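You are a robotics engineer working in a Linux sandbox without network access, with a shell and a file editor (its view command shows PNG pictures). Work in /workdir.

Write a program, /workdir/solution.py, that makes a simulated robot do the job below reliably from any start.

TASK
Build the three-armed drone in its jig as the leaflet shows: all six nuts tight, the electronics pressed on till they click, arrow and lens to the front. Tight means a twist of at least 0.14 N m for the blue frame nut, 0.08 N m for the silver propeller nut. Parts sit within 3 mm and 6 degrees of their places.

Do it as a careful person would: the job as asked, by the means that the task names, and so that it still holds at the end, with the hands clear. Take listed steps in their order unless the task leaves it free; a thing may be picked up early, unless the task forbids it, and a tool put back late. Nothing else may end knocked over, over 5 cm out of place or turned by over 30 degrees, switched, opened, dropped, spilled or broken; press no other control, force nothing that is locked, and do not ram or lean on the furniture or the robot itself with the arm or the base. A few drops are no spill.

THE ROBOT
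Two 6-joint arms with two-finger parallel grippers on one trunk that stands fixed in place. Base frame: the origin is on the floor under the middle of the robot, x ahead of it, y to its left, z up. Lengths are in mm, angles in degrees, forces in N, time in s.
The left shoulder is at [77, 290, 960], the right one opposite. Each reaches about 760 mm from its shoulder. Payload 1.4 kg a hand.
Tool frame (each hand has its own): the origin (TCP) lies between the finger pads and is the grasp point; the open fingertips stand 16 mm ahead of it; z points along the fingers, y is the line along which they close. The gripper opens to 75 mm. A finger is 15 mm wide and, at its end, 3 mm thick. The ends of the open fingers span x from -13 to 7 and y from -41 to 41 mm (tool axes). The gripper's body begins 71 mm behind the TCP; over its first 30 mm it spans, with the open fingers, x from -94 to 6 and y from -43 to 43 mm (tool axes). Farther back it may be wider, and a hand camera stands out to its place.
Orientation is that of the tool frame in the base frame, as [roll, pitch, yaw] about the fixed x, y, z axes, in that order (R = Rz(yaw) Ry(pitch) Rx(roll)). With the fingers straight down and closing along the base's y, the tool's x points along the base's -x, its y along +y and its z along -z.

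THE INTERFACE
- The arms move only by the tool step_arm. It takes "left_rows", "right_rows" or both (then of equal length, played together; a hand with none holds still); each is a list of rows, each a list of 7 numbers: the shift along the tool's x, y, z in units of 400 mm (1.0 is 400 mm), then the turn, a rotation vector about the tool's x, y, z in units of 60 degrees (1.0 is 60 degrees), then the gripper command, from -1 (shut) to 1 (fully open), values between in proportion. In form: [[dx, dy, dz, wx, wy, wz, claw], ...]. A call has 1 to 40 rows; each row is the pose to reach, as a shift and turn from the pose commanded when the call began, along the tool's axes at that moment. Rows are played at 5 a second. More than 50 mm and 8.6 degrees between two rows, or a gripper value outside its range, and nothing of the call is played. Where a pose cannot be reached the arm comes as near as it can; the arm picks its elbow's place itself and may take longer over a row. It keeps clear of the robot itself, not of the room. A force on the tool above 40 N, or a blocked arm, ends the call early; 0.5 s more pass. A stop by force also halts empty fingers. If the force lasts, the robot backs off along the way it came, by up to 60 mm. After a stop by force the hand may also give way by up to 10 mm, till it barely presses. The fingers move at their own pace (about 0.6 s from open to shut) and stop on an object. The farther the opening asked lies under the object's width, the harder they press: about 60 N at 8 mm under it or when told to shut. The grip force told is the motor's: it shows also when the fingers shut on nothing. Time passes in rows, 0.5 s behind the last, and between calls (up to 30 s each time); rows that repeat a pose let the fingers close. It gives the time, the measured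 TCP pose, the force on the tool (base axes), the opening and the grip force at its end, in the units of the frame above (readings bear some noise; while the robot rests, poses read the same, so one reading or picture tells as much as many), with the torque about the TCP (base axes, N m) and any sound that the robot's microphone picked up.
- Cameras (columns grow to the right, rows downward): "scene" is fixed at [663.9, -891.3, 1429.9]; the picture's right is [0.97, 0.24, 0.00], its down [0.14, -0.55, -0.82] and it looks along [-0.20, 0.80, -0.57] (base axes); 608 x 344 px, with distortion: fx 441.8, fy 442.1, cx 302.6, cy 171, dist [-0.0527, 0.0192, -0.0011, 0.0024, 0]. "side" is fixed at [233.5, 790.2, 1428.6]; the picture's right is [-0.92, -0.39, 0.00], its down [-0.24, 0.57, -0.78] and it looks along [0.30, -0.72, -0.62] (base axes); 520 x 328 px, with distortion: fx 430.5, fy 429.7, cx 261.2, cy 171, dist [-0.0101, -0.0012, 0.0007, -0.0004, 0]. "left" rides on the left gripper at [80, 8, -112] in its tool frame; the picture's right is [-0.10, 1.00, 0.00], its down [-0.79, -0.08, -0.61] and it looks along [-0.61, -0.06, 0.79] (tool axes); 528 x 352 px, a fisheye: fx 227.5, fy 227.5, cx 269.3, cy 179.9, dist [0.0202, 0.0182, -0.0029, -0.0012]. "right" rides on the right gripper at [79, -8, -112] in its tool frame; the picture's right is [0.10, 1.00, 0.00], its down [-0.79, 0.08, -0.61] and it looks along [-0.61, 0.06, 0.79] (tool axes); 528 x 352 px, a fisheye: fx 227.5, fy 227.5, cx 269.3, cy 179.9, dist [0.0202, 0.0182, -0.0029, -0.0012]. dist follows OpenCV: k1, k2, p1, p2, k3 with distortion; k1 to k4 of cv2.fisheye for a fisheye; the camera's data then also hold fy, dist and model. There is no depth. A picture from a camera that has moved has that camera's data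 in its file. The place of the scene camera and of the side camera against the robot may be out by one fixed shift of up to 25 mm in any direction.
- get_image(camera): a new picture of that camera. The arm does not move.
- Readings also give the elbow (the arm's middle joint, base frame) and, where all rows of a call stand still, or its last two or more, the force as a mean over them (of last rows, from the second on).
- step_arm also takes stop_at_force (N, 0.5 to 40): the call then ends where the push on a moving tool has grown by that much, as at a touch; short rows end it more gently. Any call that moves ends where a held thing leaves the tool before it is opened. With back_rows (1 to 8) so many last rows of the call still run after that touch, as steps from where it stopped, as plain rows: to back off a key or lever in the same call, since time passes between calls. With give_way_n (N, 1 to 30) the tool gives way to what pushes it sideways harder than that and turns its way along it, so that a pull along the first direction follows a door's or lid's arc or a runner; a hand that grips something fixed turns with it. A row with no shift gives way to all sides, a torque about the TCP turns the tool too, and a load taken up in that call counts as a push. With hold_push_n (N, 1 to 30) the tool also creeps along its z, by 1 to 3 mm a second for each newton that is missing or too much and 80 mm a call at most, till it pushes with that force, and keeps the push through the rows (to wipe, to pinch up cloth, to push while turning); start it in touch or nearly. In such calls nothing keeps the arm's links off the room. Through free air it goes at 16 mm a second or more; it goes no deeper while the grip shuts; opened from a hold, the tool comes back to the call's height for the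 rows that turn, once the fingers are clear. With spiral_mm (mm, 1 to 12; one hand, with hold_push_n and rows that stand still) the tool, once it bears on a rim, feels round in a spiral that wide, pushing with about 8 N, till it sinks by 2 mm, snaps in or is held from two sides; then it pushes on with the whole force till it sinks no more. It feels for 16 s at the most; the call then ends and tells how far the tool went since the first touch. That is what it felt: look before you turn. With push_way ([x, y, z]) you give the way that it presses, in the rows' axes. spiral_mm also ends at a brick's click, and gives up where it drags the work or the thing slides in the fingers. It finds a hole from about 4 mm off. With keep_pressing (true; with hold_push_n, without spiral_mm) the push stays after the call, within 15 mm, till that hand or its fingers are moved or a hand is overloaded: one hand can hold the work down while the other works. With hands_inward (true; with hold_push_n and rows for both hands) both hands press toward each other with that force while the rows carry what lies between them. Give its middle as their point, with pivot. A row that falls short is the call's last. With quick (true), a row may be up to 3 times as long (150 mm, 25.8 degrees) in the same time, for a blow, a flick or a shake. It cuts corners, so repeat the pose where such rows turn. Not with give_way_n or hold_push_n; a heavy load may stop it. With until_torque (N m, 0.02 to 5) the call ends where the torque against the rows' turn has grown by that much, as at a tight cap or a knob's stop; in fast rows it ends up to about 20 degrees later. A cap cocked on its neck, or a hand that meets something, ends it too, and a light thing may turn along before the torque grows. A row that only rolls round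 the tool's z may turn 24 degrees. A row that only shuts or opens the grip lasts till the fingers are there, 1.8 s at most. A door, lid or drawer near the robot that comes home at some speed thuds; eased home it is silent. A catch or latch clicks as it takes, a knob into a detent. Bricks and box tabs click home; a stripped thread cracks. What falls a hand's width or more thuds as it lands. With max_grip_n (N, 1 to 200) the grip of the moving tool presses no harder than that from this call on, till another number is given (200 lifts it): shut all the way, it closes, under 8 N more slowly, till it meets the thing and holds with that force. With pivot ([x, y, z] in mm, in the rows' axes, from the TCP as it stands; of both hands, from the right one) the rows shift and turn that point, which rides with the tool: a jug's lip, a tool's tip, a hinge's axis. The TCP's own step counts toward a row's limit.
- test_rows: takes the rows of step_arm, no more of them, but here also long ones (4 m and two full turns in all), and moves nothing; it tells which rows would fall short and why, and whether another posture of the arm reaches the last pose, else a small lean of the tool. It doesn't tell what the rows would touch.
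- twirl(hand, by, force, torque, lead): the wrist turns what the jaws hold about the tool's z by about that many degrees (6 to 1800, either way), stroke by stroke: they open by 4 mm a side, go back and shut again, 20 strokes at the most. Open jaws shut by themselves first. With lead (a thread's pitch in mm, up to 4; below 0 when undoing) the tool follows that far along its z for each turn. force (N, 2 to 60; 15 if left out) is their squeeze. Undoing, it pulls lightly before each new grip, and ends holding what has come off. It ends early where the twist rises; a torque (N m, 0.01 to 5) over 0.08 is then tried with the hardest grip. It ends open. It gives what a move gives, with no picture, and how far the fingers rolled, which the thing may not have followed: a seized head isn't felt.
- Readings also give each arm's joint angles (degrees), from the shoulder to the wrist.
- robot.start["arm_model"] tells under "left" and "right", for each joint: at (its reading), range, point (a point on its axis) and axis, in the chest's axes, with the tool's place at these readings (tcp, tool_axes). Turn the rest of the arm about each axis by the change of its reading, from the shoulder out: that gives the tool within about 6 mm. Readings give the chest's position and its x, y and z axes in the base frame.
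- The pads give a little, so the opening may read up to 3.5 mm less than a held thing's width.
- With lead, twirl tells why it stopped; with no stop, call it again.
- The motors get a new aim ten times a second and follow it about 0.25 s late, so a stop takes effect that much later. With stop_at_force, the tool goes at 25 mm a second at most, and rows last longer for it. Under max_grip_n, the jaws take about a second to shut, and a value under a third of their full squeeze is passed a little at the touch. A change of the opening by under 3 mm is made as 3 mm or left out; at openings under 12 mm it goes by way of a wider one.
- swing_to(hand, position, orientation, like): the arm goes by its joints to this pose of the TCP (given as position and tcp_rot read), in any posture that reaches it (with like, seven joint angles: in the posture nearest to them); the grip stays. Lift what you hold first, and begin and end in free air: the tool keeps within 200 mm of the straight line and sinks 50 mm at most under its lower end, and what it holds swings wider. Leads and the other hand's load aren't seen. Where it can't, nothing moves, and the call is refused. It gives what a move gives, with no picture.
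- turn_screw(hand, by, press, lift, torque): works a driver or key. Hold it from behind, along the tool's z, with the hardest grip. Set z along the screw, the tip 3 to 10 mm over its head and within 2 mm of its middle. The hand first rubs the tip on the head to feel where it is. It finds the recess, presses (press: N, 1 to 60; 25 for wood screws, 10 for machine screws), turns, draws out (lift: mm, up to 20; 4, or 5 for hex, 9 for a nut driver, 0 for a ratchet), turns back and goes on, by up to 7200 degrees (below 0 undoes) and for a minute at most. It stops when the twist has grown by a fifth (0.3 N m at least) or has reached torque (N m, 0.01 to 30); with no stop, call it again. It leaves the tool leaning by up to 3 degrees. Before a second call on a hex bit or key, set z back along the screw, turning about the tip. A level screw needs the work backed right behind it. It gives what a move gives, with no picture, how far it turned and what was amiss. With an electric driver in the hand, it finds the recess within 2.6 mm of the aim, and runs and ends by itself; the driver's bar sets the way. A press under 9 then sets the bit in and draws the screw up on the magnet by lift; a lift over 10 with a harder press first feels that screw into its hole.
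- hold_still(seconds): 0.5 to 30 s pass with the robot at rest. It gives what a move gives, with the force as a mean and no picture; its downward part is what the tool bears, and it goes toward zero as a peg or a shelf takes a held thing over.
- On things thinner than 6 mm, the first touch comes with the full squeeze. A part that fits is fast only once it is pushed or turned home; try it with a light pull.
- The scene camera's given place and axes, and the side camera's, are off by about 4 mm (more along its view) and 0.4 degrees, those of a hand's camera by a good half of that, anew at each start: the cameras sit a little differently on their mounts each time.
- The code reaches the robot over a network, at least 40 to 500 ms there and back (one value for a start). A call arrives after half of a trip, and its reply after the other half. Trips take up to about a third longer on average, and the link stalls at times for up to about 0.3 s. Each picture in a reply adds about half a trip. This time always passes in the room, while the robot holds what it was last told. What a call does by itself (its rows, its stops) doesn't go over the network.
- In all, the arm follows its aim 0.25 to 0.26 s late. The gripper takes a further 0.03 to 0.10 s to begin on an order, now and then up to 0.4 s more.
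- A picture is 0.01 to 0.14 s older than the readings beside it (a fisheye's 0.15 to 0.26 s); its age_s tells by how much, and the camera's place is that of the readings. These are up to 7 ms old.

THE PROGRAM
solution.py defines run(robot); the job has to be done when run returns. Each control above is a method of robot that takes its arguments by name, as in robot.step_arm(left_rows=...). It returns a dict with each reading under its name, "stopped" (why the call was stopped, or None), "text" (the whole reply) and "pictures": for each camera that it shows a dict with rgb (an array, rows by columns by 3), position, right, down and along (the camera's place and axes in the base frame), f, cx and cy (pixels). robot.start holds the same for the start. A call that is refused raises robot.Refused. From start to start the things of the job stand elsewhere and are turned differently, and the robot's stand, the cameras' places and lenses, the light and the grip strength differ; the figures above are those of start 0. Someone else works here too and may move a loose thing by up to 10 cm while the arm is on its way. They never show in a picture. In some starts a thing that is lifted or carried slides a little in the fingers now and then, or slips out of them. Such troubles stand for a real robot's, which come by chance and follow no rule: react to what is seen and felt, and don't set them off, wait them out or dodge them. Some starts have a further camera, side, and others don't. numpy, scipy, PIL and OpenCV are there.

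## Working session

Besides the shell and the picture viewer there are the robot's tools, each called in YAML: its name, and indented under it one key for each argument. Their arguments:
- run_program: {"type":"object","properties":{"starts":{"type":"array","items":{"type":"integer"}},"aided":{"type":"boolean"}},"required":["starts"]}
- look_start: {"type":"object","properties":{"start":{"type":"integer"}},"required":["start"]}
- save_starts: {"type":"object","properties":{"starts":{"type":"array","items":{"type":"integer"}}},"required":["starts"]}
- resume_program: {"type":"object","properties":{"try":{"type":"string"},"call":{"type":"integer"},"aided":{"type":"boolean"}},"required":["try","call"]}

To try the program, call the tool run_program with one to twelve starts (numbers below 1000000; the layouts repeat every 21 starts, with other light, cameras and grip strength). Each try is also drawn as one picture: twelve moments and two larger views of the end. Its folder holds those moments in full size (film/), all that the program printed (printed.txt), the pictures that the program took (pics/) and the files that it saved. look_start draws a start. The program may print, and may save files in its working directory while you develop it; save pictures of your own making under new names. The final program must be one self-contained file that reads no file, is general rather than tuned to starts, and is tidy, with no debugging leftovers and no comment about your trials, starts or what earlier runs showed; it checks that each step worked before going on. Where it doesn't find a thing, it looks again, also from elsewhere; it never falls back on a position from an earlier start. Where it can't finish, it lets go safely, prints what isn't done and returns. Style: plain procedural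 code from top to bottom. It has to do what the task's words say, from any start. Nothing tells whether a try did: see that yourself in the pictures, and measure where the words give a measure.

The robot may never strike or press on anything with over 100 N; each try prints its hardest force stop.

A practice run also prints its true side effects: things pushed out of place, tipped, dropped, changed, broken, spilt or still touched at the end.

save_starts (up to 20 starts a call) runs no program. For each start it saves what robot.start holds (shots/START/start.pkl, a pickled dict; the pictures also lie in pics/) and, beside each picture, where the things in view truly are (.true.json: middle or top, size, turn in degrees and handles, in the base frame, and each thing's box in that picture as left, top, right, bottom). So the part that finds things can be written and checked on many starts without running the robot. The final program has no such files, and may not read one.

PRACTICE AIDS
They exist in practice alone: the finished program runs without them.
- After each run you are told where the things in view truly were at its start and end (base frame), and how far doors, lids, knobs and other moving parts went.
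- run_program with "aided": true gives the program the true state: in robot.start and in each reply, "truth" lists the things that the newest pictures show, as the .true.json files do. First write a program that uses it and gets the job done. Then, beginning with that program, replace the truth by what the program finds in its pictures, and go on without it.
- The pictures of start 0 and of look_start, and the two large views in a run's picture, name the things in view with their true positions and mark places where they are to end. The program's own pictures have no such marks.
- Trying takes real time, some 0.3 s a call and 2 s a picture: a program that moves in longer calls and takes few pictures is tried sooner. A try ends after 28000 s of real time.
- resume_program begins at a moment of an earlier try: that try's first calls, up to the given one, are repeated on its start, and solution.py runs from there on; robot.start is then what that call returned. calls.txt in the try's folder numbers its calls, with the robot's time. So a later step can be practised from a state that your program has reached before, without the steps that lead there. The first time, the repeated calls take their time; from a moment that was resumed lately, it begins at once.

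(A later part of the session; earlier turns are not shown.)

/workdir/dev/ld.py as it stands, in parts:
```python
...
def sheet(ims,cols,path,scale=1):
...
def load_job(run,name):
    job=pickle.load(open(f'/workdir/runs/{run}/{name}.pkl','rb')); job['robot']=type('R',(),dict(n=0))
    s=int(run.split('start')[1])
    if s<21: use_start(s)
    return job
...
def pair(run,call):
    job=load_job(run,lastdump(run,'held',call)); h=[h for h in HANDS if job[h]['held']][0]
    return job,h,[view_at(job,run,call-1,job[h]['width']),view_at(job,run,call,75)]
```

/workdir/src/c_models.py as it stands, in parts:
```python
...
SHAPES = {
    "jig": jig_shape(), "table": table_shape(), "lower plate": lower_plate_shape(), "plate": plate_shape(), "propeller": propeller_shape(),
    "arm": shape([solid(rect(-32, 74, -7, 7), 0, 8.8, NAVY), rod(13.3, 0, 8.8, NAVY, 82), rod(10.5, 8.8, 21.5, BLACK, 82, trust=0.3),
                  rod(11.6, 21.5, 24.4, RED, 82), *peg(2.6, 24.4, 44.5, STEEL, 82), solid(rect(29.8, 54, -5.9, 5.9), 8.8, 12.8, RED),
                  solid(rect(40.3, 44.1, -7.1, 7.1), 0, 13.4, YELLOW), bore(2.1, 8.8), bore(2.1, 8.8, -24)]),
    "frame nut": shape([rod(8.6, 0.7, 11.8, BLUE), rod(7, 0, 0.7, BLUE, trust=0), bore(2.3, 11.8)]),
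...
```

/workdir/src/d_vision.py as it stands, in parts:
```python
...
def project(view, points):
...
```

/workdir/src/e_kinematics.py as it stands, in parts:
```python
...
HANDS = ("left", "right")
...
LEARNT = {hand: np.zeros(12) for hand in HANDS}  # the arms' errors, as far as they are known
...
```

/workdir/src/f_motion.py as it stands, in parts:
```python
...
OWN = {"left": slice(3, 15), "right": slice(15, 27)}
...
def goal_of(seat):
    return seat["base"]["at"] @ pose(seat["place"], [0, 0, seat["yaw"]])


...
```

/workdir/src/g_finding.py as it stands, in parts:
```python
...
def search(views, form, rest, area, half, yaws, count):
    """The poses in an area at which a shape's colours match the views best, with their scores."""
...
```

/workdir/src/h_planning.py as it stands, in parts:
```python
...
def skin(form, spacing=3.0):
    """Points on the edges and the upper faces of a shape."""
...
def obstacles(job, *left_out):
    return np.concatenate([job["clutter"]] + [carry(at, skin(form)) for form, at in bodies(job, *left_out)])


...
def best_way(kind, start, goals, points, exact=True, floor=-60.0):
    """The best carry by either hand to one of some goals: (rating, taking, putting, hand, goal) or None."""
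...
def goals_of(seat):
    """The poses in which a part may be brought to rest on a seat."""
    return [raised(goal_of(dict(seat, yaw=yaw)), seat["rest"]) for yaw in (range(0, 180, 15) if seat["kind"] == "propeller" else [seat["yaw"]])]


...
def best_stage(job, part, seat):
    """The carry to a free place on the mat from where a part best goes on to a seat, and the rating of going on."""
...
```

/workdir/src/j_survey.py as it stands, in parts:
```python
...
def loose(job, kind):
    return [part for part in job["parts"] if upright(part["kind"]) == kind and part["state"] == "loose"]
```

```bash
cd /workdir; python dev/sm.py 039 13 14 17 18 | cut -c1-420
```

```text
== 039_start13  hard prop R1(stage) hard controller R-15(stage){2,-15,52,7.5} hard frame nut R5(stage) hard prop nut R0(stage)
 0@122 t281: arm R1.... ck0.73
 1@149 t329: arm R4... ck0.81
 2@174 t372: arm R-1.... ck0.74
 3@202 t427: plate L-2(stage) plate L-2...... ck0.82
 4@251 t536: frame nut R3...... ck0.93 stroke R195 2235 free 0.03 [-0.01 0.09 0.03 0.28 0.26] ck0.56
 5@325 t694: frame nut R4..... ck0.78 stroke R195 2255 free 0.04 [-0.03 0.19 0.32 0.21 0.36] ck0.78
 6@395 t846: frame nut R2......... ck0.76 stroke R100 2255 free 0.04 [ 0.07 -0.03 0.21 0.31 0.35] ck0.71
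 7@500 t1044: battery L0~....pppppppp <blocked 539>p. ck0.74 TOPppppp <snap 558>p
 8@560 t1153: controller R-1...ppp <snap 588>p ck0.94
 9@593 t1209: camera R2~...pppp <snap 628>p ck0.64
 10@635 t1294: receiver L-3...pppp <snap 665>p ck0.7
 11@670 t1359: antenna L1.......pppp <snap 714>p ck0.71 ck0.81
 12@724 t1459: GPS L2....pppp <snap 758> <blocked 758>p ck0.82
 13@764 t1521: prop L-2..... ck0.91
 14@797 t1579: prop R-1..... ck0.88
 15@830 t1640: prop R-6~... [!drone does not look as it should 856] prop R-6~... [!drone does not look as it should 889] prop R-6.... ck0.78
 16@926 t1817: prop nut R1..... ck0.65 stroke L195 2390 free 0.06 [0.09 0.07 0.09 0.12 0.18] ck0.85 ck0.46
 17@1016 t2019: prop nut R3~......~... ck0.58 stroke R195 2245 free 0.03 [0.14 0.1 0.12 0.02 0.16] ck0.92 ck0.98 ck0.98 ck0.98 ck0.49
 18@1107 t2232: prop nut R0~..................... [!propeller nut does not go onto its seat 1183] prop nut R0~.................... [!propeller nut does not go onto its seat 1264] prop nut R0~.......... ck0.39 ck0.48 stroke R115 2305 free 0.04 [0.12 0.13 0.1 0. 0.2 ] ck0.63 ck0.33 ck0.57
 TIME 3231.62 cpu 209.45 sim 2773.6
== 039_start14  hard prop nut R3(stage)
 0@61 t145: arm R4(stage) arm L4..... ck0.7
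 1@107 t235: arm R2...... ck0.73
 2@141 t288: arm R4(stage) arm L0.... ck0.7
 3@185 t372: plate L5....... ck0.7
 4@222 t434: frame nut L3..... ck0.79 stroke L195 2225 free 0.04 [0.05 0.02 0.12 0.25 0.24] ck0.77
 5@289 t588: frame nut R2..... ck0.76 stroke R195 2295 free 0.03 [0.06 0. 0.27 0.07 0.25] ck0.46
 6@424 t830: frame nut L1...... ck0.82 stroke L65 2265 free 0.05 [0.17 0.33 0.2 0.12 0.26] ck0.66
 7@552 t1085: battery L-1~.....ppp <snap 590>p ck0.7
 8@595 t1167: controller R2(stage) controller L-2...pppp <snap 641>p ck0.9
 9@646 t1276: camera R-12(stage){1,330,52,7.5} camera L2...pppp <snap 704>p ck0.69
 10@711 t1430: receiver R-3.~...ppp <snap 743>p ck0.75
 11@748 t1504: antenna L3....pppp <snap 781>p ck0.65
 12@788 t1587: GPS L3....pppp <snap 819>p ck0.69
 13@824 t1655: prop R-4.~.............. ck0.77
 14@887 t1774: prop R-1~..... ck0.87
 15@918 t1835: prop L-12(stage){1,225,46,4} prop R-5..... ck0.68
 16@971 t1959: prop nut L2...~.... ck0.16 ck0.16 ck0.16 ck0.16 [!propeller nut is not on its seat 1017] prop nut L3 [!propeller nut is not where it was 1019] prop nut L1 [!propeller nut is not where it was 1027] prop nut R1......... ck0.58 stroke L195 2195 free 0.03 [0.03 0.07 0. 0.16 0.15] ck0.7 ck0.42
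 17@1121 t2307: prop nut R0................ ck0.73 stroke R195 2190 free 0.02 [ 0.04 0.05 -0.04 0.19 0.19] ck0.86 ck0.86 ck0.86 ck0.9 ck0.56
 18@1235 t2578: [!no upright propeller nut is to be seen 1295] [!no upright propeller nut is to be seen 1355] prop nut L-1 [!propeller nut is not where it was 1380] prop nut L-1 [!propeller nut is not where it was 1390] [!no upright propeller nut is to be seen 1457]
 TIME 3530.59 cpu 251.6 sim 3023.7
== 039_start17  hard COMB hard prop nut R1(stage) hard prop nut L-3(stage) hard prop nut R3(stage) hard COMB hard
 0@123 t303: arm R4(stage) arm L3..... ck0.79
 1@169 t401: arm L0..... ck0.71
 2@200 t460: arm R4(stage) arm L-1.... ck0.76
 3@244 t558: plate L-2(stage) plate R3....... ck0.75
 4@298 t685: frame nut L2......... ck0.8 stroke L195 2250 free 0.05 [0.15 0.17 0.19 0.27 0.33] ck0.81 ck0.87
 5@381 t888: frame nut L2........ ck0.85 stroke L145 2250 free 0.02 [0.01 0.22 0.21 0.25 0.29] ck0.78
 6@468 t1090: frame nut L1..... ck0.79 stroke L60 2270 free 0.04 [-0.01 0.16 0.36 0.22 0.33] ck0.73
 7@595 t1369: battery L-1~..pppp <snap 621>p ck0.83
 8@626 t1437: controller R3(stage) controller L-2....ppppp <snap 678>p ck0.97
 9@683 t1573: camera L-6.~...ppp <snap 719>p ck0.53
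 10@726 t1681: receiver L-2 [!receiver is not where it was 729] receiver L-2~....ppp <snap 766>p ck0.76
 11@771 t1791: antenna L5~......pppp <snap 810>p ck0.75
 12@817 t1900: GPS L0......ppp <snap 854> <blocked 854>p ck0.68
 13@860 t1995: prop R-1(stage) prop L-1...... ck0.9
 14@916 t2140: prop R-15(stage){0,0,52,2.5} prop R-2..... ck0.83
 15@966 t2264: [!no way to reach propeller 966] [!no way to reach propeller 968] [!no way to reach propeller 968] [!no way to reach propeller 968] [!no way to reach propeller 968]
 TIME 2581.16 cpu 153.81 sim 2285.1
== 039_start18  hard COMB hard prop nut L5(stage) hard prop nut L3(stage) [!propeller nut is not where it was 75] hard prop L-34(stage){5,180,52,2.5} hard camera L5(stage)
 0@117 t311: arm L3(stage) arm L4... ck0.8
 1@156 t402: arm L1..... ck0.78
 2@189 t470: arm L-2.... ck0.76
 3@217 t530:
```

```bash
cd /workdir; cat dev/ld.py; ls -la --time-style=full-iso runs/039_start18 | head -20; tail -3 runs/039_start18/calls.txt | cut -c1-300
```

```text
import glob,sys,pickle,json
sys.path.insert(0,'/workdir/dev')
for _f in sorted(glob.glob('/workdir/src/*.py')):
    exec(compile(open(_f).read(),_f,'exec'))
def sheet(ims,cols,path,scale=1):
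    ims=[np.clip(i,0,255).astype(np.uint8) for i in ims]
    ims=[cv2.resize(i,None,fx=scale,fy=scale,interpolation=cv2.INTER_CUBIC) if scale!=1 else i for i in ims]
    H=max(i.shape[0] for i in ims);W=max(i.shape[1] for i in ims)
    rows=(len(ims)+cols-1)//cols
    out=np.zeros((rows*H,cols*W,3),np.uint8)
    for k,i in enumerate(ims):
        out[k//cols*H:k//cols*H+i.shape[0],k%cols*W:k%cols*W+i.shape[1]]=i
        cv2.putText(out,str(k),(k%cols*W+3,k//cols*H+14),0,0.5,(255,255,0),1)
    cv2.imwrite(path,out[:,:,::-1])
def overlay(view,bodies,centre=None,size=(200,150),z=3,others=(),gain=1.0):
    c=view['c'] if centre is None else project(view,np.array(centre,float))
    o=c-np.array(size)/2
    M=np.array([[z,0,-o[0]*z],[0,z,-o[1]*z]],float)
    im=np.clip(cv2.warpAffine(view['rgb']*gain,M,(int(size[0]*z),int(size[1]*z)),flags=cv2.INTER_CUBIC),0,255).astype(np.uint8).copy()
    for k,(f,a) in enumerate(bodies):
        e=outline(view,f,a,list(others)+[b for j,b in enumerate(bodies) if j!=k],spacing=max(1.0,4/z),most=3000)
        for p in e['pixels']:
            q=(p-o)*z
            if 0<=q[0]<im.shape[1]-1 and 0<=q[1]<im.shape[0]-1: im[int(round(q[1])),int(round(q[0]))]=(0,255,0)
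    return im
def orthov(view,at,w,h,res):
    u,v=np.meshgrid(np.arange(-w/2,w/2,res),np.arange(h/2,-h/2,-res))
    X=carry(at,np.stack([u,v,0*u],-1))
    return cv2.remap(view['rgb'],np.float32(project(view,X)),None,cv2.INTER_CUBIC)
np.set_printoptions(suppress=True,precision=2,linewidth=200)
def say(*a): print(*[round(float(x),2) if isinstance(x,(float,np.floating)) else x for x in a],flush=True)
def load_pic(path):
    p=json.load(open(path[:-4]+'.json')); p['rgb']=cv2.imread(path)[:,:,::-1].copy(); return p
_NM={}
def load_view(job,path,width,start=0):
    h='left' if 'left' in path else 'right'
    if (start,h) not in _NM:
        st=pickle.load(open(f'/workdir/shots/{start}/start.pkl','rb')); j={k:{} for k in HANDS}; take_readings0(j,st)
        _NM[start,h]=inverse(j[h]['read'])@make_view(st['pictures'][h])['at']
    p=load_pic(path); job[h].update(read=make_view(p)['at']@inverse(_NM[start,h]),width=width)
    return snap(job,h,p)
_x=open('/workdir/dev/xlib2.py').read(); exec(_x[_x.index('NAMES='):_x.index('def dump')])
def cal_survey(s):
    import os
    f=f'/tmp/cal{s}.pkl'
    if os.path.exists(f): return pickle.load(open(f,'rb'))
    D=pickle.load(open(f'/workdir/runs/022_start{s}/survey.pkl','rb'))
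    class R: start=D['start']
    job=begin(R); true=pickle.load(open('/workdir/dev/SS.pkl','rb'))[s][0]; del job['robot']
    at=pose([6,-5,0])@true@pose(turn=[0,0,3]); job['model'][:3]=at[0,3],at[1,3],heading(at); set_jig(job,at); V=[]
    for k,r in enumerate(D['views']):
        job[r['hand']].update(read=r['read'],width=r['width']); v=snap(job,r['hand'],r['picture']); anchor(job,v,k%10<3); set_jig(job,jig_pose(job['model'])); V.append(v)
    for v in V: place_view(job,v,job['jig']@v['seen'] if v['seen'] is not None else true_pose(job,v['hand'],v['read']))
    pickle.dump((job,V,dict(truth=D['truth'])),open(f,'wb')); return job,V,D
def truth(*a): pass
def pic_at(run,call):
    import re
    run='/workdir/runs/'+run
    calls=[int(re.match(r'\s*(\d+)',l).group(1)) for l in open(run+'/calls.txt') if 'get_image' in l]
    pics=sorted(glob.glob(run+'/pics/*.png'),key=lambda p:int(re.match(r'\d+',p.split('/')[-1]).group()))
    return pics[len(pics)-len(calls)+calls.index(call)]
def view_at(job,run,call,width):
    path=pic_at(run,call); h='left' if 'left' in path else 'right'; run='/workdir/runs/'+run
    p=load_pic(path); job[h].update(read=make_view(p)['at']@inverse(NOMINAL[h]),width=width)
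    return snap(job,h,p)
def take_readings0(j,st): j["clicks"]=0; take_readings(j,dict(st,text=""))
def _nom():
    st=pickle.load(open('/workdir/shots/0/start.pkl','rb')); j={k:{} for k in HANDS}; take_readings0(j,st)
    return {h:inverse(j[h]['read'])@make_view(st['pictures'][h])['at'] for h in HANDS}
NOMINAL=_nom()
def use_start(s):
    st=pickle.load(open(f'/workdir/shots/{s%21}/start.pkl','rb')); j={k:{} for k in HANDS}; take_readings0(j,st)
    NOMINAL.update({h:inverse(j[h]['read'])@make_view(st['pictures'][h])['at'] for h in HANDS})
def calls_of(run):
    import re
    return [int(re.match(r'\s*(\d+)',l).group(1)) for l in open('/workdir/runs/'+run+'/calls.txt') if 'get_image' in l]
def load_job(run,name):
    job=pickle.load(open(f'/workdir/runs/{run}/{name}.pkl','rb')); job['robot']=type('R',(),dict(n=0))
    s=int(run.split('start')[1])
    if s<21: use_start(s)
    return job
def lastdump(run,pat,call):
    f=[(int(x[:-4].split('_')[-1]),x.split('/')[-1][:-4]) for x in glob.glob(f'/workdir/runs/{run}/{pat}*.pkl')]
    return max(x for x in f if x[0]<=call)[1]
def pair(run,call):
    job=load_job(run,lastdump(run,'held',call)); h=[h for h in HANDS if job[h]['held']][0]
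    return job,h,[view_at(job,run,call-1,job[h]['width']),view_at(job,run,call,75)]
total 9432
drwxr-xr-x   4 agent agent    4096 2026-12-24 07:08:29.189046738 +0000 .
drwxr-xr-x 105 agent agent    4096 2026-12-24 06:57:38.377019288 +0000 ..
-rw-r--r--   1 agent agent    4495 1970-01-01 00:00:00.000000000 +0000 calls.txt
drwxr-xr-x   2 agent agent    4096 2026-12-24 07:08:29.149046737 +0000 film
-rw-r--r--   1 agent agent 1533486 1970-01-01 00:00:00.000000000 +0000 film.png
-rw-r--r--   1 agent agent 1133117 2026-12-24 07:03:20.374064686 +0000 held0_141.pkl
-rw-r--r--   1 agent agent 1133302 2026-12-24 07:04:14.350098803 +0000 held1_168.pkl
-rw-r--r--   1 agent agent 1133276 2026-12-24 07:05:22.759910204 +0000 held2_199.pkl
-rw-r--r--   1 agent agent   16692 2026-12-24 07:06:03.698575245 +0000 log.txt
drwxr-xr-x   2 agent agent   12288 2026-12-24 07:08:03.757045666 +0000 pics
-rw-r--r--   1 agent agent      48 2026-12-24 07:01:02.181027884 +0000 printed.txt
-rw-r--r--   1 agent agent 1132937 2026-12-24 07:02:34.193031765 +0000 seat0_117.pkl
-rw-r--r--   1 agent agent 1133143 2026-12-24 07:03:54.676951702 +0000 seat1_156.pkl
-rw-r--r--   1 agent agent 1133111 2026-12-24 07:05:01.065406256 +0000 seat2_189.pkl
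-rw-r--r--   1 agent agent 1133295 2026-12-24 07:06:03.698575245 +0000 seat3_217.pkl
-rw-r--r--   1 agent agent  118284 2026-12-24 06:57:35.252454996 +0000 solution.py
215 530.4 s step_arm
216 531.0 s get_image
217 531.6 s get_image
```

```bash
cd /workdir; cat > /tmp/m1.py <<'EOF'
exec(open('/workdir/dev/ld.py').read())
import resource,time,tracemalloc
job=load_job('039_start18','seat3_217'); LEARNT.update({h:job['model'][OWN[h]] for h in HANDS})
seat=job['seats'][3]; part=loose(job,'plate')[0]
def mem(t): print(t,resource.getrusage(0).ru_maxrss//1024,'MB',round(time.process_time(),1),flush=True)
mem('start')
w=best_way('plate',part['at'],goals_of(seat),obstacles(job,part)); print(w and w[0]); mem('way')
r=best_stage(job,part,seat); print(r[0] and r[0][0],r[1]); mem('stage')
print(len(skin(SHAPES['plate'])))
EOF
(ulimit -v 3000000; python /tmp/m1.py)
```

```text
start 88 MB 0.5
-12.26910103844583
way 90 MB 0.6
-0.5248975558625091 1.4844946386445008
stage 152 MB 2.4
2646
```

```bash
cd /workdir; cat > dev/lg.py <<'EOF'
# lg.py RUN START from_call to_call [filter-out regex]: log lines between two calls
import sys,re
run,s,a,b=sys.argv[1],sys.argv[2],int(sys.argv[3]),int(sys.argv[4]); out=sys.argv[5] if len(sys.argv)>5 else 'sight|     no|drone|stroke |stops so far|watch'
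n=0
for l in open(f'/workdir/runs/{run}_start{s}/log.txt'):
    w=l.split()
    if l.startswith('DUMP'): n=int(w[2])
    elif l.startswith(('HEARD','  misfit')): n=int(w[1])
    elif l.startswith('SETBACK'): n=int(w[-1])
    if a<=n<=b and not re.search(out,l): print(re.sub(r' +',' ',l.rstrip())[:190])
EOF
python dev/lg.py 039 0 898 938
```

```text
DUMP seat16 898 t 1785.1
PLAN propeller nut left 1.03 True (0, 0, 28, 5.5) [476.05 150.63]
take propeller nut left (0, 0, 28, 5.5) 0.81 [ 0.34 0.52 0.46 0.13 0.03 -0.21] [413.71 98.63 742.44]
 TRUTH silver propeller nut [-62.52 74.61 8. ] [16.0, 16.0, 19.0] -89.29 {'tilt': 0, 'foot_top_z': [742.0, 761.0]}
 miss [-0.14 -0.93 -1.45] 0.83 None 0.98
 miss [-2.66 -0.2 0.86] 0.64 -0.25 1.03
 miss [1.07 1.58 0.83] 0.67 -0.19 0.86
 width 14.9 [-1.29 1.61 -0.26 -0.01 0.37 0.28]
 held [ 0.02 0.07 0.01 -0.01 0.04 0. ] 0.45
DUMP held16 910 t 1810.6
 depth 0.39 19.0 2.13
 held [-0.9 -0.39 1.99 0.01 -0.15 0.01] 0.67
 misfit 915 [ 0.31 -2.83 -10.09 -0.31 0.35 0. ] F [-0.3 0.8 -0.5] lag [-1.1 2.06 3.79] at [ 2.87 128.5 80.3 ]
 depth 0.37 23.0 1.58
 held [-1.15 0.37 1.15 -0.04 -0.02 0.02] 0.62
 misfit 918 [ -2.36 0.93 -10.74 0.2 0.19 -0. ] F [ 0. -0.4 0.3] lag [0.85 0.81 5.46] at [ 5.76 124.89 80.92]
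 depth 0.32 23.0 0.63
 held [-0.21 -0.11 0.62 -0.05 0.02 0.03] 0.63
 misfit 921 [-1.14 -1.49 -8.61 -0.1 0.03 0. ] F [ 0.1 0.4 -0.5] lag [0.68 1.39 4.56] at [ 4.46 127.24 78.89]
 depth 0.2 20.0 -0.39
 held [ 0.09 0.11 -0.4 -0.05 -0.11 0.01] 0.76
 misfit 924 [ 0.26 -0.39 -2.33 -0.1 0.05 0. ] F [0.2 0.8 2.2] lag [0.12 1.24 6.69] at [ 3.21 126.08 72.61]
 depth 0.27 22.0 1.36
 held [-0.94 -0.21 1.01 -0.03 -0.14 0.03] 0.79
 misfit 927 [-0.99 -1.12 -1.91 -0.22 0.22 0. ] F [0.1 0.6 4.2] lag [ 0.31 1.36 10.39] at [ 4.5 126.76 72.16]
CHECK propeller nut 0.11 [-0.68 -0.24 -1.76 -0.02 -0. 0. ]
 TRUTH silver propeller nut [-78.38 102.69 8. ] [16.0, 16.0, 19.0] 0.71 {'tilt': 0, 'foot_top_z': [742.0, 761.0]}
CHECK propeller nut 0.11 [-0.68 -0.24 -1.76 -0.02 -0. 0. ]
 TRUTH silver propeller nut [-78.38 102.69 8. ] [16.0, 16.0, 19.0] 0.71 {'tilt': 0, 'foot_top_z': [742.0, 761.0]}
CHECK propeller nut 0.11 [-0.68 -0.24 -1.76 -0.02 -0. 0. ]
 TRUTH silver propeller nut [-78.38 102.69 8. ] [16.0, 16.0, 19.0] 0.71 {'tilt': 0, 'foot_top_z': [742.0, 761.0]}
CHECK propeller nut 0.11 [-0.68 -0.24 -1.76 -0.02 -0. 0. ]
 TRUTH silver propeller nut [-78.38 102.69 8. ] [16.0, 16.0, 19.0] 0.71 {'tilt': 0, 'foot_top_z': [742.0, 761.0]}
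SETBACK the propeller nut is not on its seat 938
PLAN propeller nut left 2.66 True (0, 315, 10, 5.5) [479.09 150.41]
```

```bash
cd /workdir; cat dev/pv.py; cat src/d_vision.py
```

```text
# usage: pv.py run firstcall lastcall [crop]  -> /tmp/pv.png : the program's pictures between two calls
import sys,glob,re,cv2,numpy as np
run='/workdir/runs/'+sys.argv[1]; a,b=int(sys.argv[2]),int(sys.argv[3]); crop=len(sys.argv)>4
calls=[int(re.match(r'\s*(\d+)',l).group(1)) for l in open(run+'/calls.txt') if 'get_image' in l]
pics=sorted(glob.glob(run+'/pics/*.png'),key=lambda p:int(re.match(r'\d+',p.split('/')[-1]).group()))
pics=pics[len(pics)-len(calls):] if len(pics)>=len(calls) else pics; calls=calls[len(calls)-len(pics):]
ims=[]
for c,p in zip(calls,pics):
    if a<=c<=b:
        im=cv2.imread(p)
        if crop: im=cv2.resize(im[100:270,170:370],None,fx=2,fy=2,interpolation=cv2.INTER_CUBIC)
        cv2.putText(im,str(c),(3,16),0,0.6,(0,255,255),2); ims.append(im)
if len(ims)>12: ims=[ims[int(i)] for i in np.linspace(0,len(ims)-1,12)]
cols=4 if crop else 3; H=max(i.shape[0] for i in ims);W=max(i.shape[1] for i in ims); cols=min(cols,len(ims))
out=np.zeros(((len(ims)+cols-1)//cols*H,cols*W,3),np.uint8)
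for k,i in enumerate(ims): out[k//cols*H:k//cols*H+i.shape[0],k%cols*W:k%cols*W+i.shape[1]]=i
cv2.imwrite('/tmp/pv.png',out); print(len(ims))

# ---------------------------------------------------------------- pictures, and fitting shapes to them

TINTS = np.array([[1 / 3, 1 / 3, 1 / 3], [0.9, -0.9, 0.0], [0.45, 0.45, -0.9]])


def tints_of(rgb, faint=False):
    """Brightness and two tints. Bare metal shows best by its faint warmth, so for it that is drawn out."""
    tints = np.float32(rgb) @ np.float32(TINTS.T)
    if faint:
        level = tints[..., 0]
        return np.stack([0.4 * level + 60, 0.4 * tints[..., 1], 500 * np.clip(tints[..., 2] / (level + 20), -0.1, 0.17)], -1)
    return tints


def tint_image(view, faint):
    if faint not in view["tints"]:
        view["tints"][faint] = cv2.GaussianBlur(tints_of(view["rgb"], faint), (0, 0), 0.9 if faint else 0.5)
    return view["tints"][faint]


def make_view(picture):
    """A picture with its camera's pose and lens."""
    at = np.eye(4)
    at[:3, :3] = Rotation.from_matrix(np.c_[picture["right"], picture["down"], picture["along"]]).as_matrix()
    at[:3, 3] = picture["position"]
    return dict(at=at, f=np.array([picture["f"], picture.get("fy", picture["f"])]), c=np.array([picture["cx"], picture["cy"]]),
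                k=np.array(picture.get("dist", np.zeros(5)), float), fisheye=picture.get("model") == "fisheye",
                raw=picture["rgb"], hand=None, near=[])


def pixel_grid(view, stride):
    high, wide = view["raw"].shape[:2]
    return np.moveaxis(np.mgrid[0:high:stride, 0:wide:stride][::-1], 0, -1)


def on_level(view, pixels, height):
    """Where the rays through pixels meet a level plane; far off for those that point up."""
    eye, rays = view["at"][:3, 3], unproject(view, pixels)
    return eye + rays * ((height - eye[2]) / np.minimum(rays[:, 2], -0.01))[:, None]


def balance(view, jig=None, known=()):
    """Scales a view's colours so that the mat is mid grey."""
    pixels = pixel_grid(view, 7).reshape(-1, 2)
    colours, places = view["raw"][pixels[:, 1], pixels[:, 0]].astype(float), on_level(view, pixels, MAT_TOP)
    level = colours.mean(1)
    pale = (level > 60) & (level < 240) & (np.ptp(colours, axis=1) < 0.28 * level)
    pale &= cast([*view["near"], *known], view["at"][:3, 3], unproject(view, pixels))[1] < 0
    choices = [np.linalg.norm(places[:, :2] - [450, 0], axis=1) < reach for reach in (280, 600, 1e6)]
    if jig is not None:
        choices.insert(0, (np.abs(carry(inverse(jig), places)[:, :2] - MAT_MIDDLE) < MAT_HALF - 12).all(1))
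    grey = next((np.median(colours[pale & c], 0) for c in choices if (pale & c).sum() > 25), np.array(MAT))
    view.update(rgb=view["raw"] * np.float32(MAT / grey), tints={})
    return view


def project(view, points):
    p, k = carry(inverse(view["at"]), points), view["k"]
    if view["fisheye"]:
        r = np.hypot(p[..., 0], p[..., 1]) + 1e-9
        a = np.minimum(np.arctan2(r, p[..., 2]), 1.5)
        xy = p[..., :2] * (a * np.polyval(np.r_[k[3::-1], 1], a * a) / r)[..., None]
    else:
        x, y = np.moveaxis(np.clip(p[..., :2] / np.maximum(p[..., 2:], 1), -1.2, 1.2), -1, 0)
        r = x * x + y * y
        g = 1 + r * (k[0] + r * (k[1] + r * k[4]))
        xy = np.stack([x * g + 2 * k[2] * x * y + k[3] * (r + 2 * x * x),
                       y * g + 2 * k[3] * x * y + k[2] * (r + 2 * y * y)], -1)
    return xy * view["f"] + view["c"]


def unproject(view, pixels):
    xy, k = (np.reshape(pixels, (-1, 2)) - view["c"]) / view["f"], view["k"]
    if view["fisheye"]:
        r, a = np.linalg.norm(xy, axis=1) + 1e-9, np.linspace(0, 1.5, 600)
        a = np.interp(r, a * np.polyval(np.r_[k[3::-1], 1], a * a), a)
        rays = np.c_[xy * (np.sin(a) / r)[:, None], np.cos(a)]
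    else:
        rays = unit(np.c_[cv2.undistortPoints(xy[:, None], np.eye(3), k)[:, 0], np.ones(len(xy))])
    return rays @ view["at"][:3, :3].T


def in_picture(view, pixels, margin=4):
    high, wide = view["raw"].shape[:2]
    inside = (pixels > margin).all(-1) & (pixels[..., 0] < wide - 1 - margin) & (pixels[..., 1] < high - 1 - margin)
    return inside & (np.linalg.norm(pixels - [wide / 2, high / 2], axis=-1) < (wide / 2 - 12 if view["fisheye"] else wide))


def sample(image, pixels):
    grid = np.float32(pixels).reshape(len(pixels), -1, 2)
    return cv2.remap(image, grid, None, cv2.INTER_LINEAR, borderMode=cv2.BORDER_REPLICATE).reshape(
        pixels.shape[:-1] + image.shape[2:])


def outline(view, form, at, others=(), spacing=2.0, most=900):
    """Points on the edges of a shape that the view should show, with the step in colour to expect across each."""
    eye = view["at"][:3, 3]
    to = carry(inverse(at), eye) - form["a"]
    f1, f2 = np.sum(form["n1"] * to, 1) > 0, np.sum(form["n2"] * to, 1) > 0
    crease = f1 & f2 & (np.sum(form["n1"] * form["n2"], 1) < 0.6)
    e = np.flatnonzero(((f1 != f2) | crease) & (form["trust"][form["owner"]] > 0))
    length = np.linalg.norm(form["b"][e] - form["a"][e], axis=1) / np.linalg.norm(to[e], axis=1) * view["f"][0]
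    ends = np.cumsum(length)
    marks = np.arange(0.3, ends[-1], max(spacing, ends[-1] / most))
    k = np.searchsorted(ends, marks)
    e, share = e[k], 1 - (ends[k] - marks) / length[k]
    local = form["a"][e] + share[:, None] * (form["b"][e] - form["a"][e])
    points, along = carry(at, local), unit(form["b"][e] - form["a"][e]) @ at[:3, :3].T
    pixels, far = project(view, points), np.linalg.norm(points - eye, axis=1)
    across = unit(np.cross(points - eye, along)) * (0.7 * far / view["f"][0])[:, None]
    tangent = unit(project(view, points + 0.1 * along) - pixels)
    normal = np.c_[-tangent[:, 1], tangent[:, 0]]
    normal *= np.sign(np.sum(normal * (project(view, points + across) - pixels), 1))[:, None]
    met = cast([(form, at), *view["near"], *others], eye, unit(np.r_[points - across, points + across] - eye))
    depth, body, part, facing, colour = [m.reshape((2, len(e)) + m.shape[1:]) for m in met]
    own = (body == 0) & (part == form["owner"][e])
    hidden = ~own & (depth < far - 2.5)
    plain = (np.abs(colour[0] - colour[1]).max(1) < 5) & (np.sum(facing[0] * facing[1], 1) > 0.8) & (body >= 0).all(0)
    plain |= form["faint"] & (body == 0).all(0)
    keep = own.any(0) & ~hidden.any(0) & ~plain & in_picture(view, pixels)
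    found = dict(edge=e, local=local, pixels=pixels, normal=normal, trust=form["trust"][form["owner"][e]],
                 step=tints_of(colour[1], form["faint"]) - tints_of(colour[0], form["faint"]))
    return {name: values[keep] for name, values in found.items()}


def edge_strength(step, level, edges):
    """How well steps in colour (points x ... x 3) answer the expected ones."""
    form = (len(step),) + (1,) * (step.ndim - 2)
    want = edges["step"].reshape(form + (3,))
    sure = np.clip((np.linalg.norm(want, axis=-1) - 15) / 35, 0, 0.9)
    agree = np.maximum(np.sum(step * unit(want), -1), 0)
    return (sure * agree + 0.7 * (1 - sure) * np.linalg.norm(step, axis=-1)) * 150 / (level + 50)


def find_edges(image, edges, reach):
    """For each outline point, how far along its normal the picture shows the edge, and how clearly."""
    t = np.arange(-reach - 1, reach + 1.01, 0.5)
    line = sample(image, edges["pixels"][:, None] + t[:, None] * edges["normal"][:, None])
    strength = edge_strength(line[:, 2:] - line[:, :-2], line[:, 1:-1, 0], edges)
    left, mid, right, t = strength[:, :-2], strength[:, 1:-1], strength[:, 2:], t[2:-2]
    peaks = np.where((mid >= left) & (mid > right), np.sqrt(mid) * np.exp(-0.5 * (t / (0.7 * reach)) ** 2), 0)
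    i, k = np.arange(len(peaks)), peaks.argmax(1)
    left, mid, right = left[i, k], mid[i, k], right[i, k]
    fine = np.clip(0.25 * (right - left) / (2 * mid - left - right + 1e-6), -0.3, 0.3)
    return t[k] + fine, np.where(peaks[i, k] > 0, np.clip((mid - 2.5) / 9, 0, 1), 0)


def edge_rates(view, points, normal):
    """How far edge points move along their normals in the picture for each mm of shift."""
    base = project(view, points)
    return np.stack([np.sum((project(view, points + 0.05 * d) - base) * normal, 1) / 0.05 for d in np.eye(3)], 1)


def freedom(pivot, slack, axes=np.eye(3), usual=np.zeros(6)):
    """A way in which things may move together: by about slack (three mm, three degrees, along axes) from a usual motion."""
    frame = np.kron(np.eye(2), axes)
    return dict(pivot=pivot, x=np.zeros(6), usual=usual, stiff=frame @ np.diag(np.maximum(slack, 1e-3) ** -2.0) @ frame.T)


def motion(chain):
    return functools.reduce(np.matmul, [about(way["pivot"], way["x"][:3], way["x"][3:]) for way in chain], np.eye(4))


def adjust(views, things, others, reaches, worth=1.0):
    """Sets the freedoms of views (view, chain) and things (shape, pose, chain) so that the edges lie on the pictures.

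    Gives for each view and thing the share of edges that do, and their number.
    """
    ways = list({id(way): way for entry in (*things, *views) for way in entry[-1]}.values())
    stiff, usual = block_diag(*[way["stiff"] for way in ways]), np.concatenate([way["usual"] for way in ways])
    shares, counts, normal_matrix = np.zeros(len(views) * len(things)), np.zeros(len(views) * len(things)), stiff
    for reach in reaches:
        placed, found = [(form, motion(chain) @ at) for form, at, chain in things], []
        for v, (view, own) in enumerate(views):
            view = dict(view, at=motion(own) @ view["at"], near=[(form, motion(own) @ at) for form, at in view["near"]])
            for k, (form, at) in enumerate(placed):
                edges = outline(view, form, at, placed[:k] + placed[k + 1:] + list(others))
                if len(edges["edge"]) > 3:
                    points = carry(at, edges["local"])
                    rate = edge_rates(view, points, edges["normal"])
                    rates = [np.c_[rate, np.radians(np.cross(points - way["pivot"] - way["x"][:3], rate))]
                             * (any(way is w for w in things[k][2]) - any(way is w for w in own)) for way in ways]
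                    found.append((np.hstack(rates), *find_edges(tint_image(view, form["faint"]), edges, reach), edges["trust"],
                                  np.full(len(rate), v * len(things) + k), np.full(len(rate), 0.9 + 0.4 * form["faint"])))
        if found:
            rates, gaps, clear, trust, owner, near = map(np.concatenate, zip(*found))
            x, step = np.concatenate([way["x"] for way in ways]), np.zeros(len(usual))
            for scale in np.geomspace(0.6 * reach, max(0.15 * reach, 0.35), 6):
                weight = worth * clear * trust / (1 + ((gaps - rates @ step) / scale) ** 2) ** 2 / max(0.5, scale) ** 2
                normal_matrix = (rates.T * weight) @ rates + stiff
                step = np.linalg.solve(normal_matrix, (rates.T * weight) @ gaps - stiff @ (x - usual))
            for way, value in zip(ways, (x + step).reshape(-1, 6)):
                way["x"] = value
            counts = np.bincount(owner, trust, len(counts))
            good = trust * np.minimum(2 * clear, 1) * (np.abs(gaps - rates @ step) < near)
            shares = np.bincount(owner, good, len(counts)) / (counts + 1e-9)
    cov = np.linalg.inv(normal_matrix)
    for k, way in enumerate(ways):
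        way["cov"] = cov[6 * k:6 * k + 6, 6 * k:6 * k + 6]
    return shares.reshape(len(views), -1), counts.reshape(len(views), -1)


def fit(views, form, at, slack, others=(), reaches=(4, 2.5, 1.5), pivot=None, prior=None, axes=np.eye(3)):
    """The pose near a prior one at which a shape's edges lie on the views, and the share that do."""
    prior = at if prior is None else prior
    way, moved = freedom(prior[:3, 3] if pivot is None else pivot, slack, axes), at @ inverse(prior)
    way["x"] = np.r_[carry(moved, way["pivot"]) - way["pivot"], turn_of(moved)]
    shares, counts = adjust([(view, []) for view in views], [(form, prior, [way])], others, reaches)
    return motion([way]) @ prior, np.sum(shares * counts) / (counts.sum() + 1e-9)


def slide(view, form, at, span, others=(), rolls=(0,)):
    """The shape's pose after the turn about the camera that best lays its outline on the picture."""
    eye, best = view["at"][:3, 3], (-1, at)
    edges = outline(view, form, at, others, most=450)
    if len(edges["edge"]) < 8:
        return at
    stride = 1.0 if span < 12 else 2.0
    soft = cv2.GaussianBlur(tint_image(view, form["faint"]), (0, 0), 0.6 * stride)
    points = carry(at, edges["local"])
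    centre = points.mean(0)
    sight = unit(centre - eye)
    side = unit(np.cross(sight, view["at"][:3, 1]))
    basis = np.array([side, np.cross(sight, side)]) * np.degrees(1 / view["f"][0])
    flow = np.stack([project(view, carry(about(eye, turn=b), points)) - edges["pixels"] for b in basis], 1)
    line = np.arange(-span, span + 0.1, stride)
    grid = np.stack(np.meshgrid(line, line), -1).reshape(-1, 2)
    for roll in rolls:
        rolled = about(eye, turn=sight * roll)
        spots = project(view, carry(rolled, points))[:, None] + grid @ flow
        a, b = (sample(soft, spots + s * stride * edges["normal"][:, None]) for s in (-0.8, 0.8))
        score = edges["trust"] @ np.tanh(edge_strength(b - a, (a[..., 0] + b[..., 0]) / 2, edges) / 30)
        score *= 1 - 0.12 * np.sum(grid ** 2, 1) / span ** 2
        if score.max() > best[0]:
            best = (score.max(), about(eye, turn=grid[score.argmax()] @ basis) @ rolled @ at)
    return best[1]
```

```bash
cd /workdir; cat > /tmp/v1.py <<'EOF'
exec(open('/workdir/dev/ld.py').read())
run=sys.argv[1]; ims=[]
for call in map(int,sys.argv[2:]):
    job,h,V=pair(run,call); seat=job['seats'][len(job['built'])-1]
    for v in V:
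        c=project(v,goal_of(seat)[:3,3]+[0,0,10]); z=5
        M=np.array([[z,0,-(c[0]-40)*z],[0,z,-(c[1]-35)*z]],float)
        ims.append(cv2.warpAffine(v['rgb']*1.2,M,(80*z,70*z),flags=cv2.INTER_CUBIC))
sheet(ims[0::2]+ims[1::2],len(ims)//2,'/tmp/pv.png')
EOF
python /tmp/v1.py 039_start0 915 921 924 927
```

```text
(no output)
```

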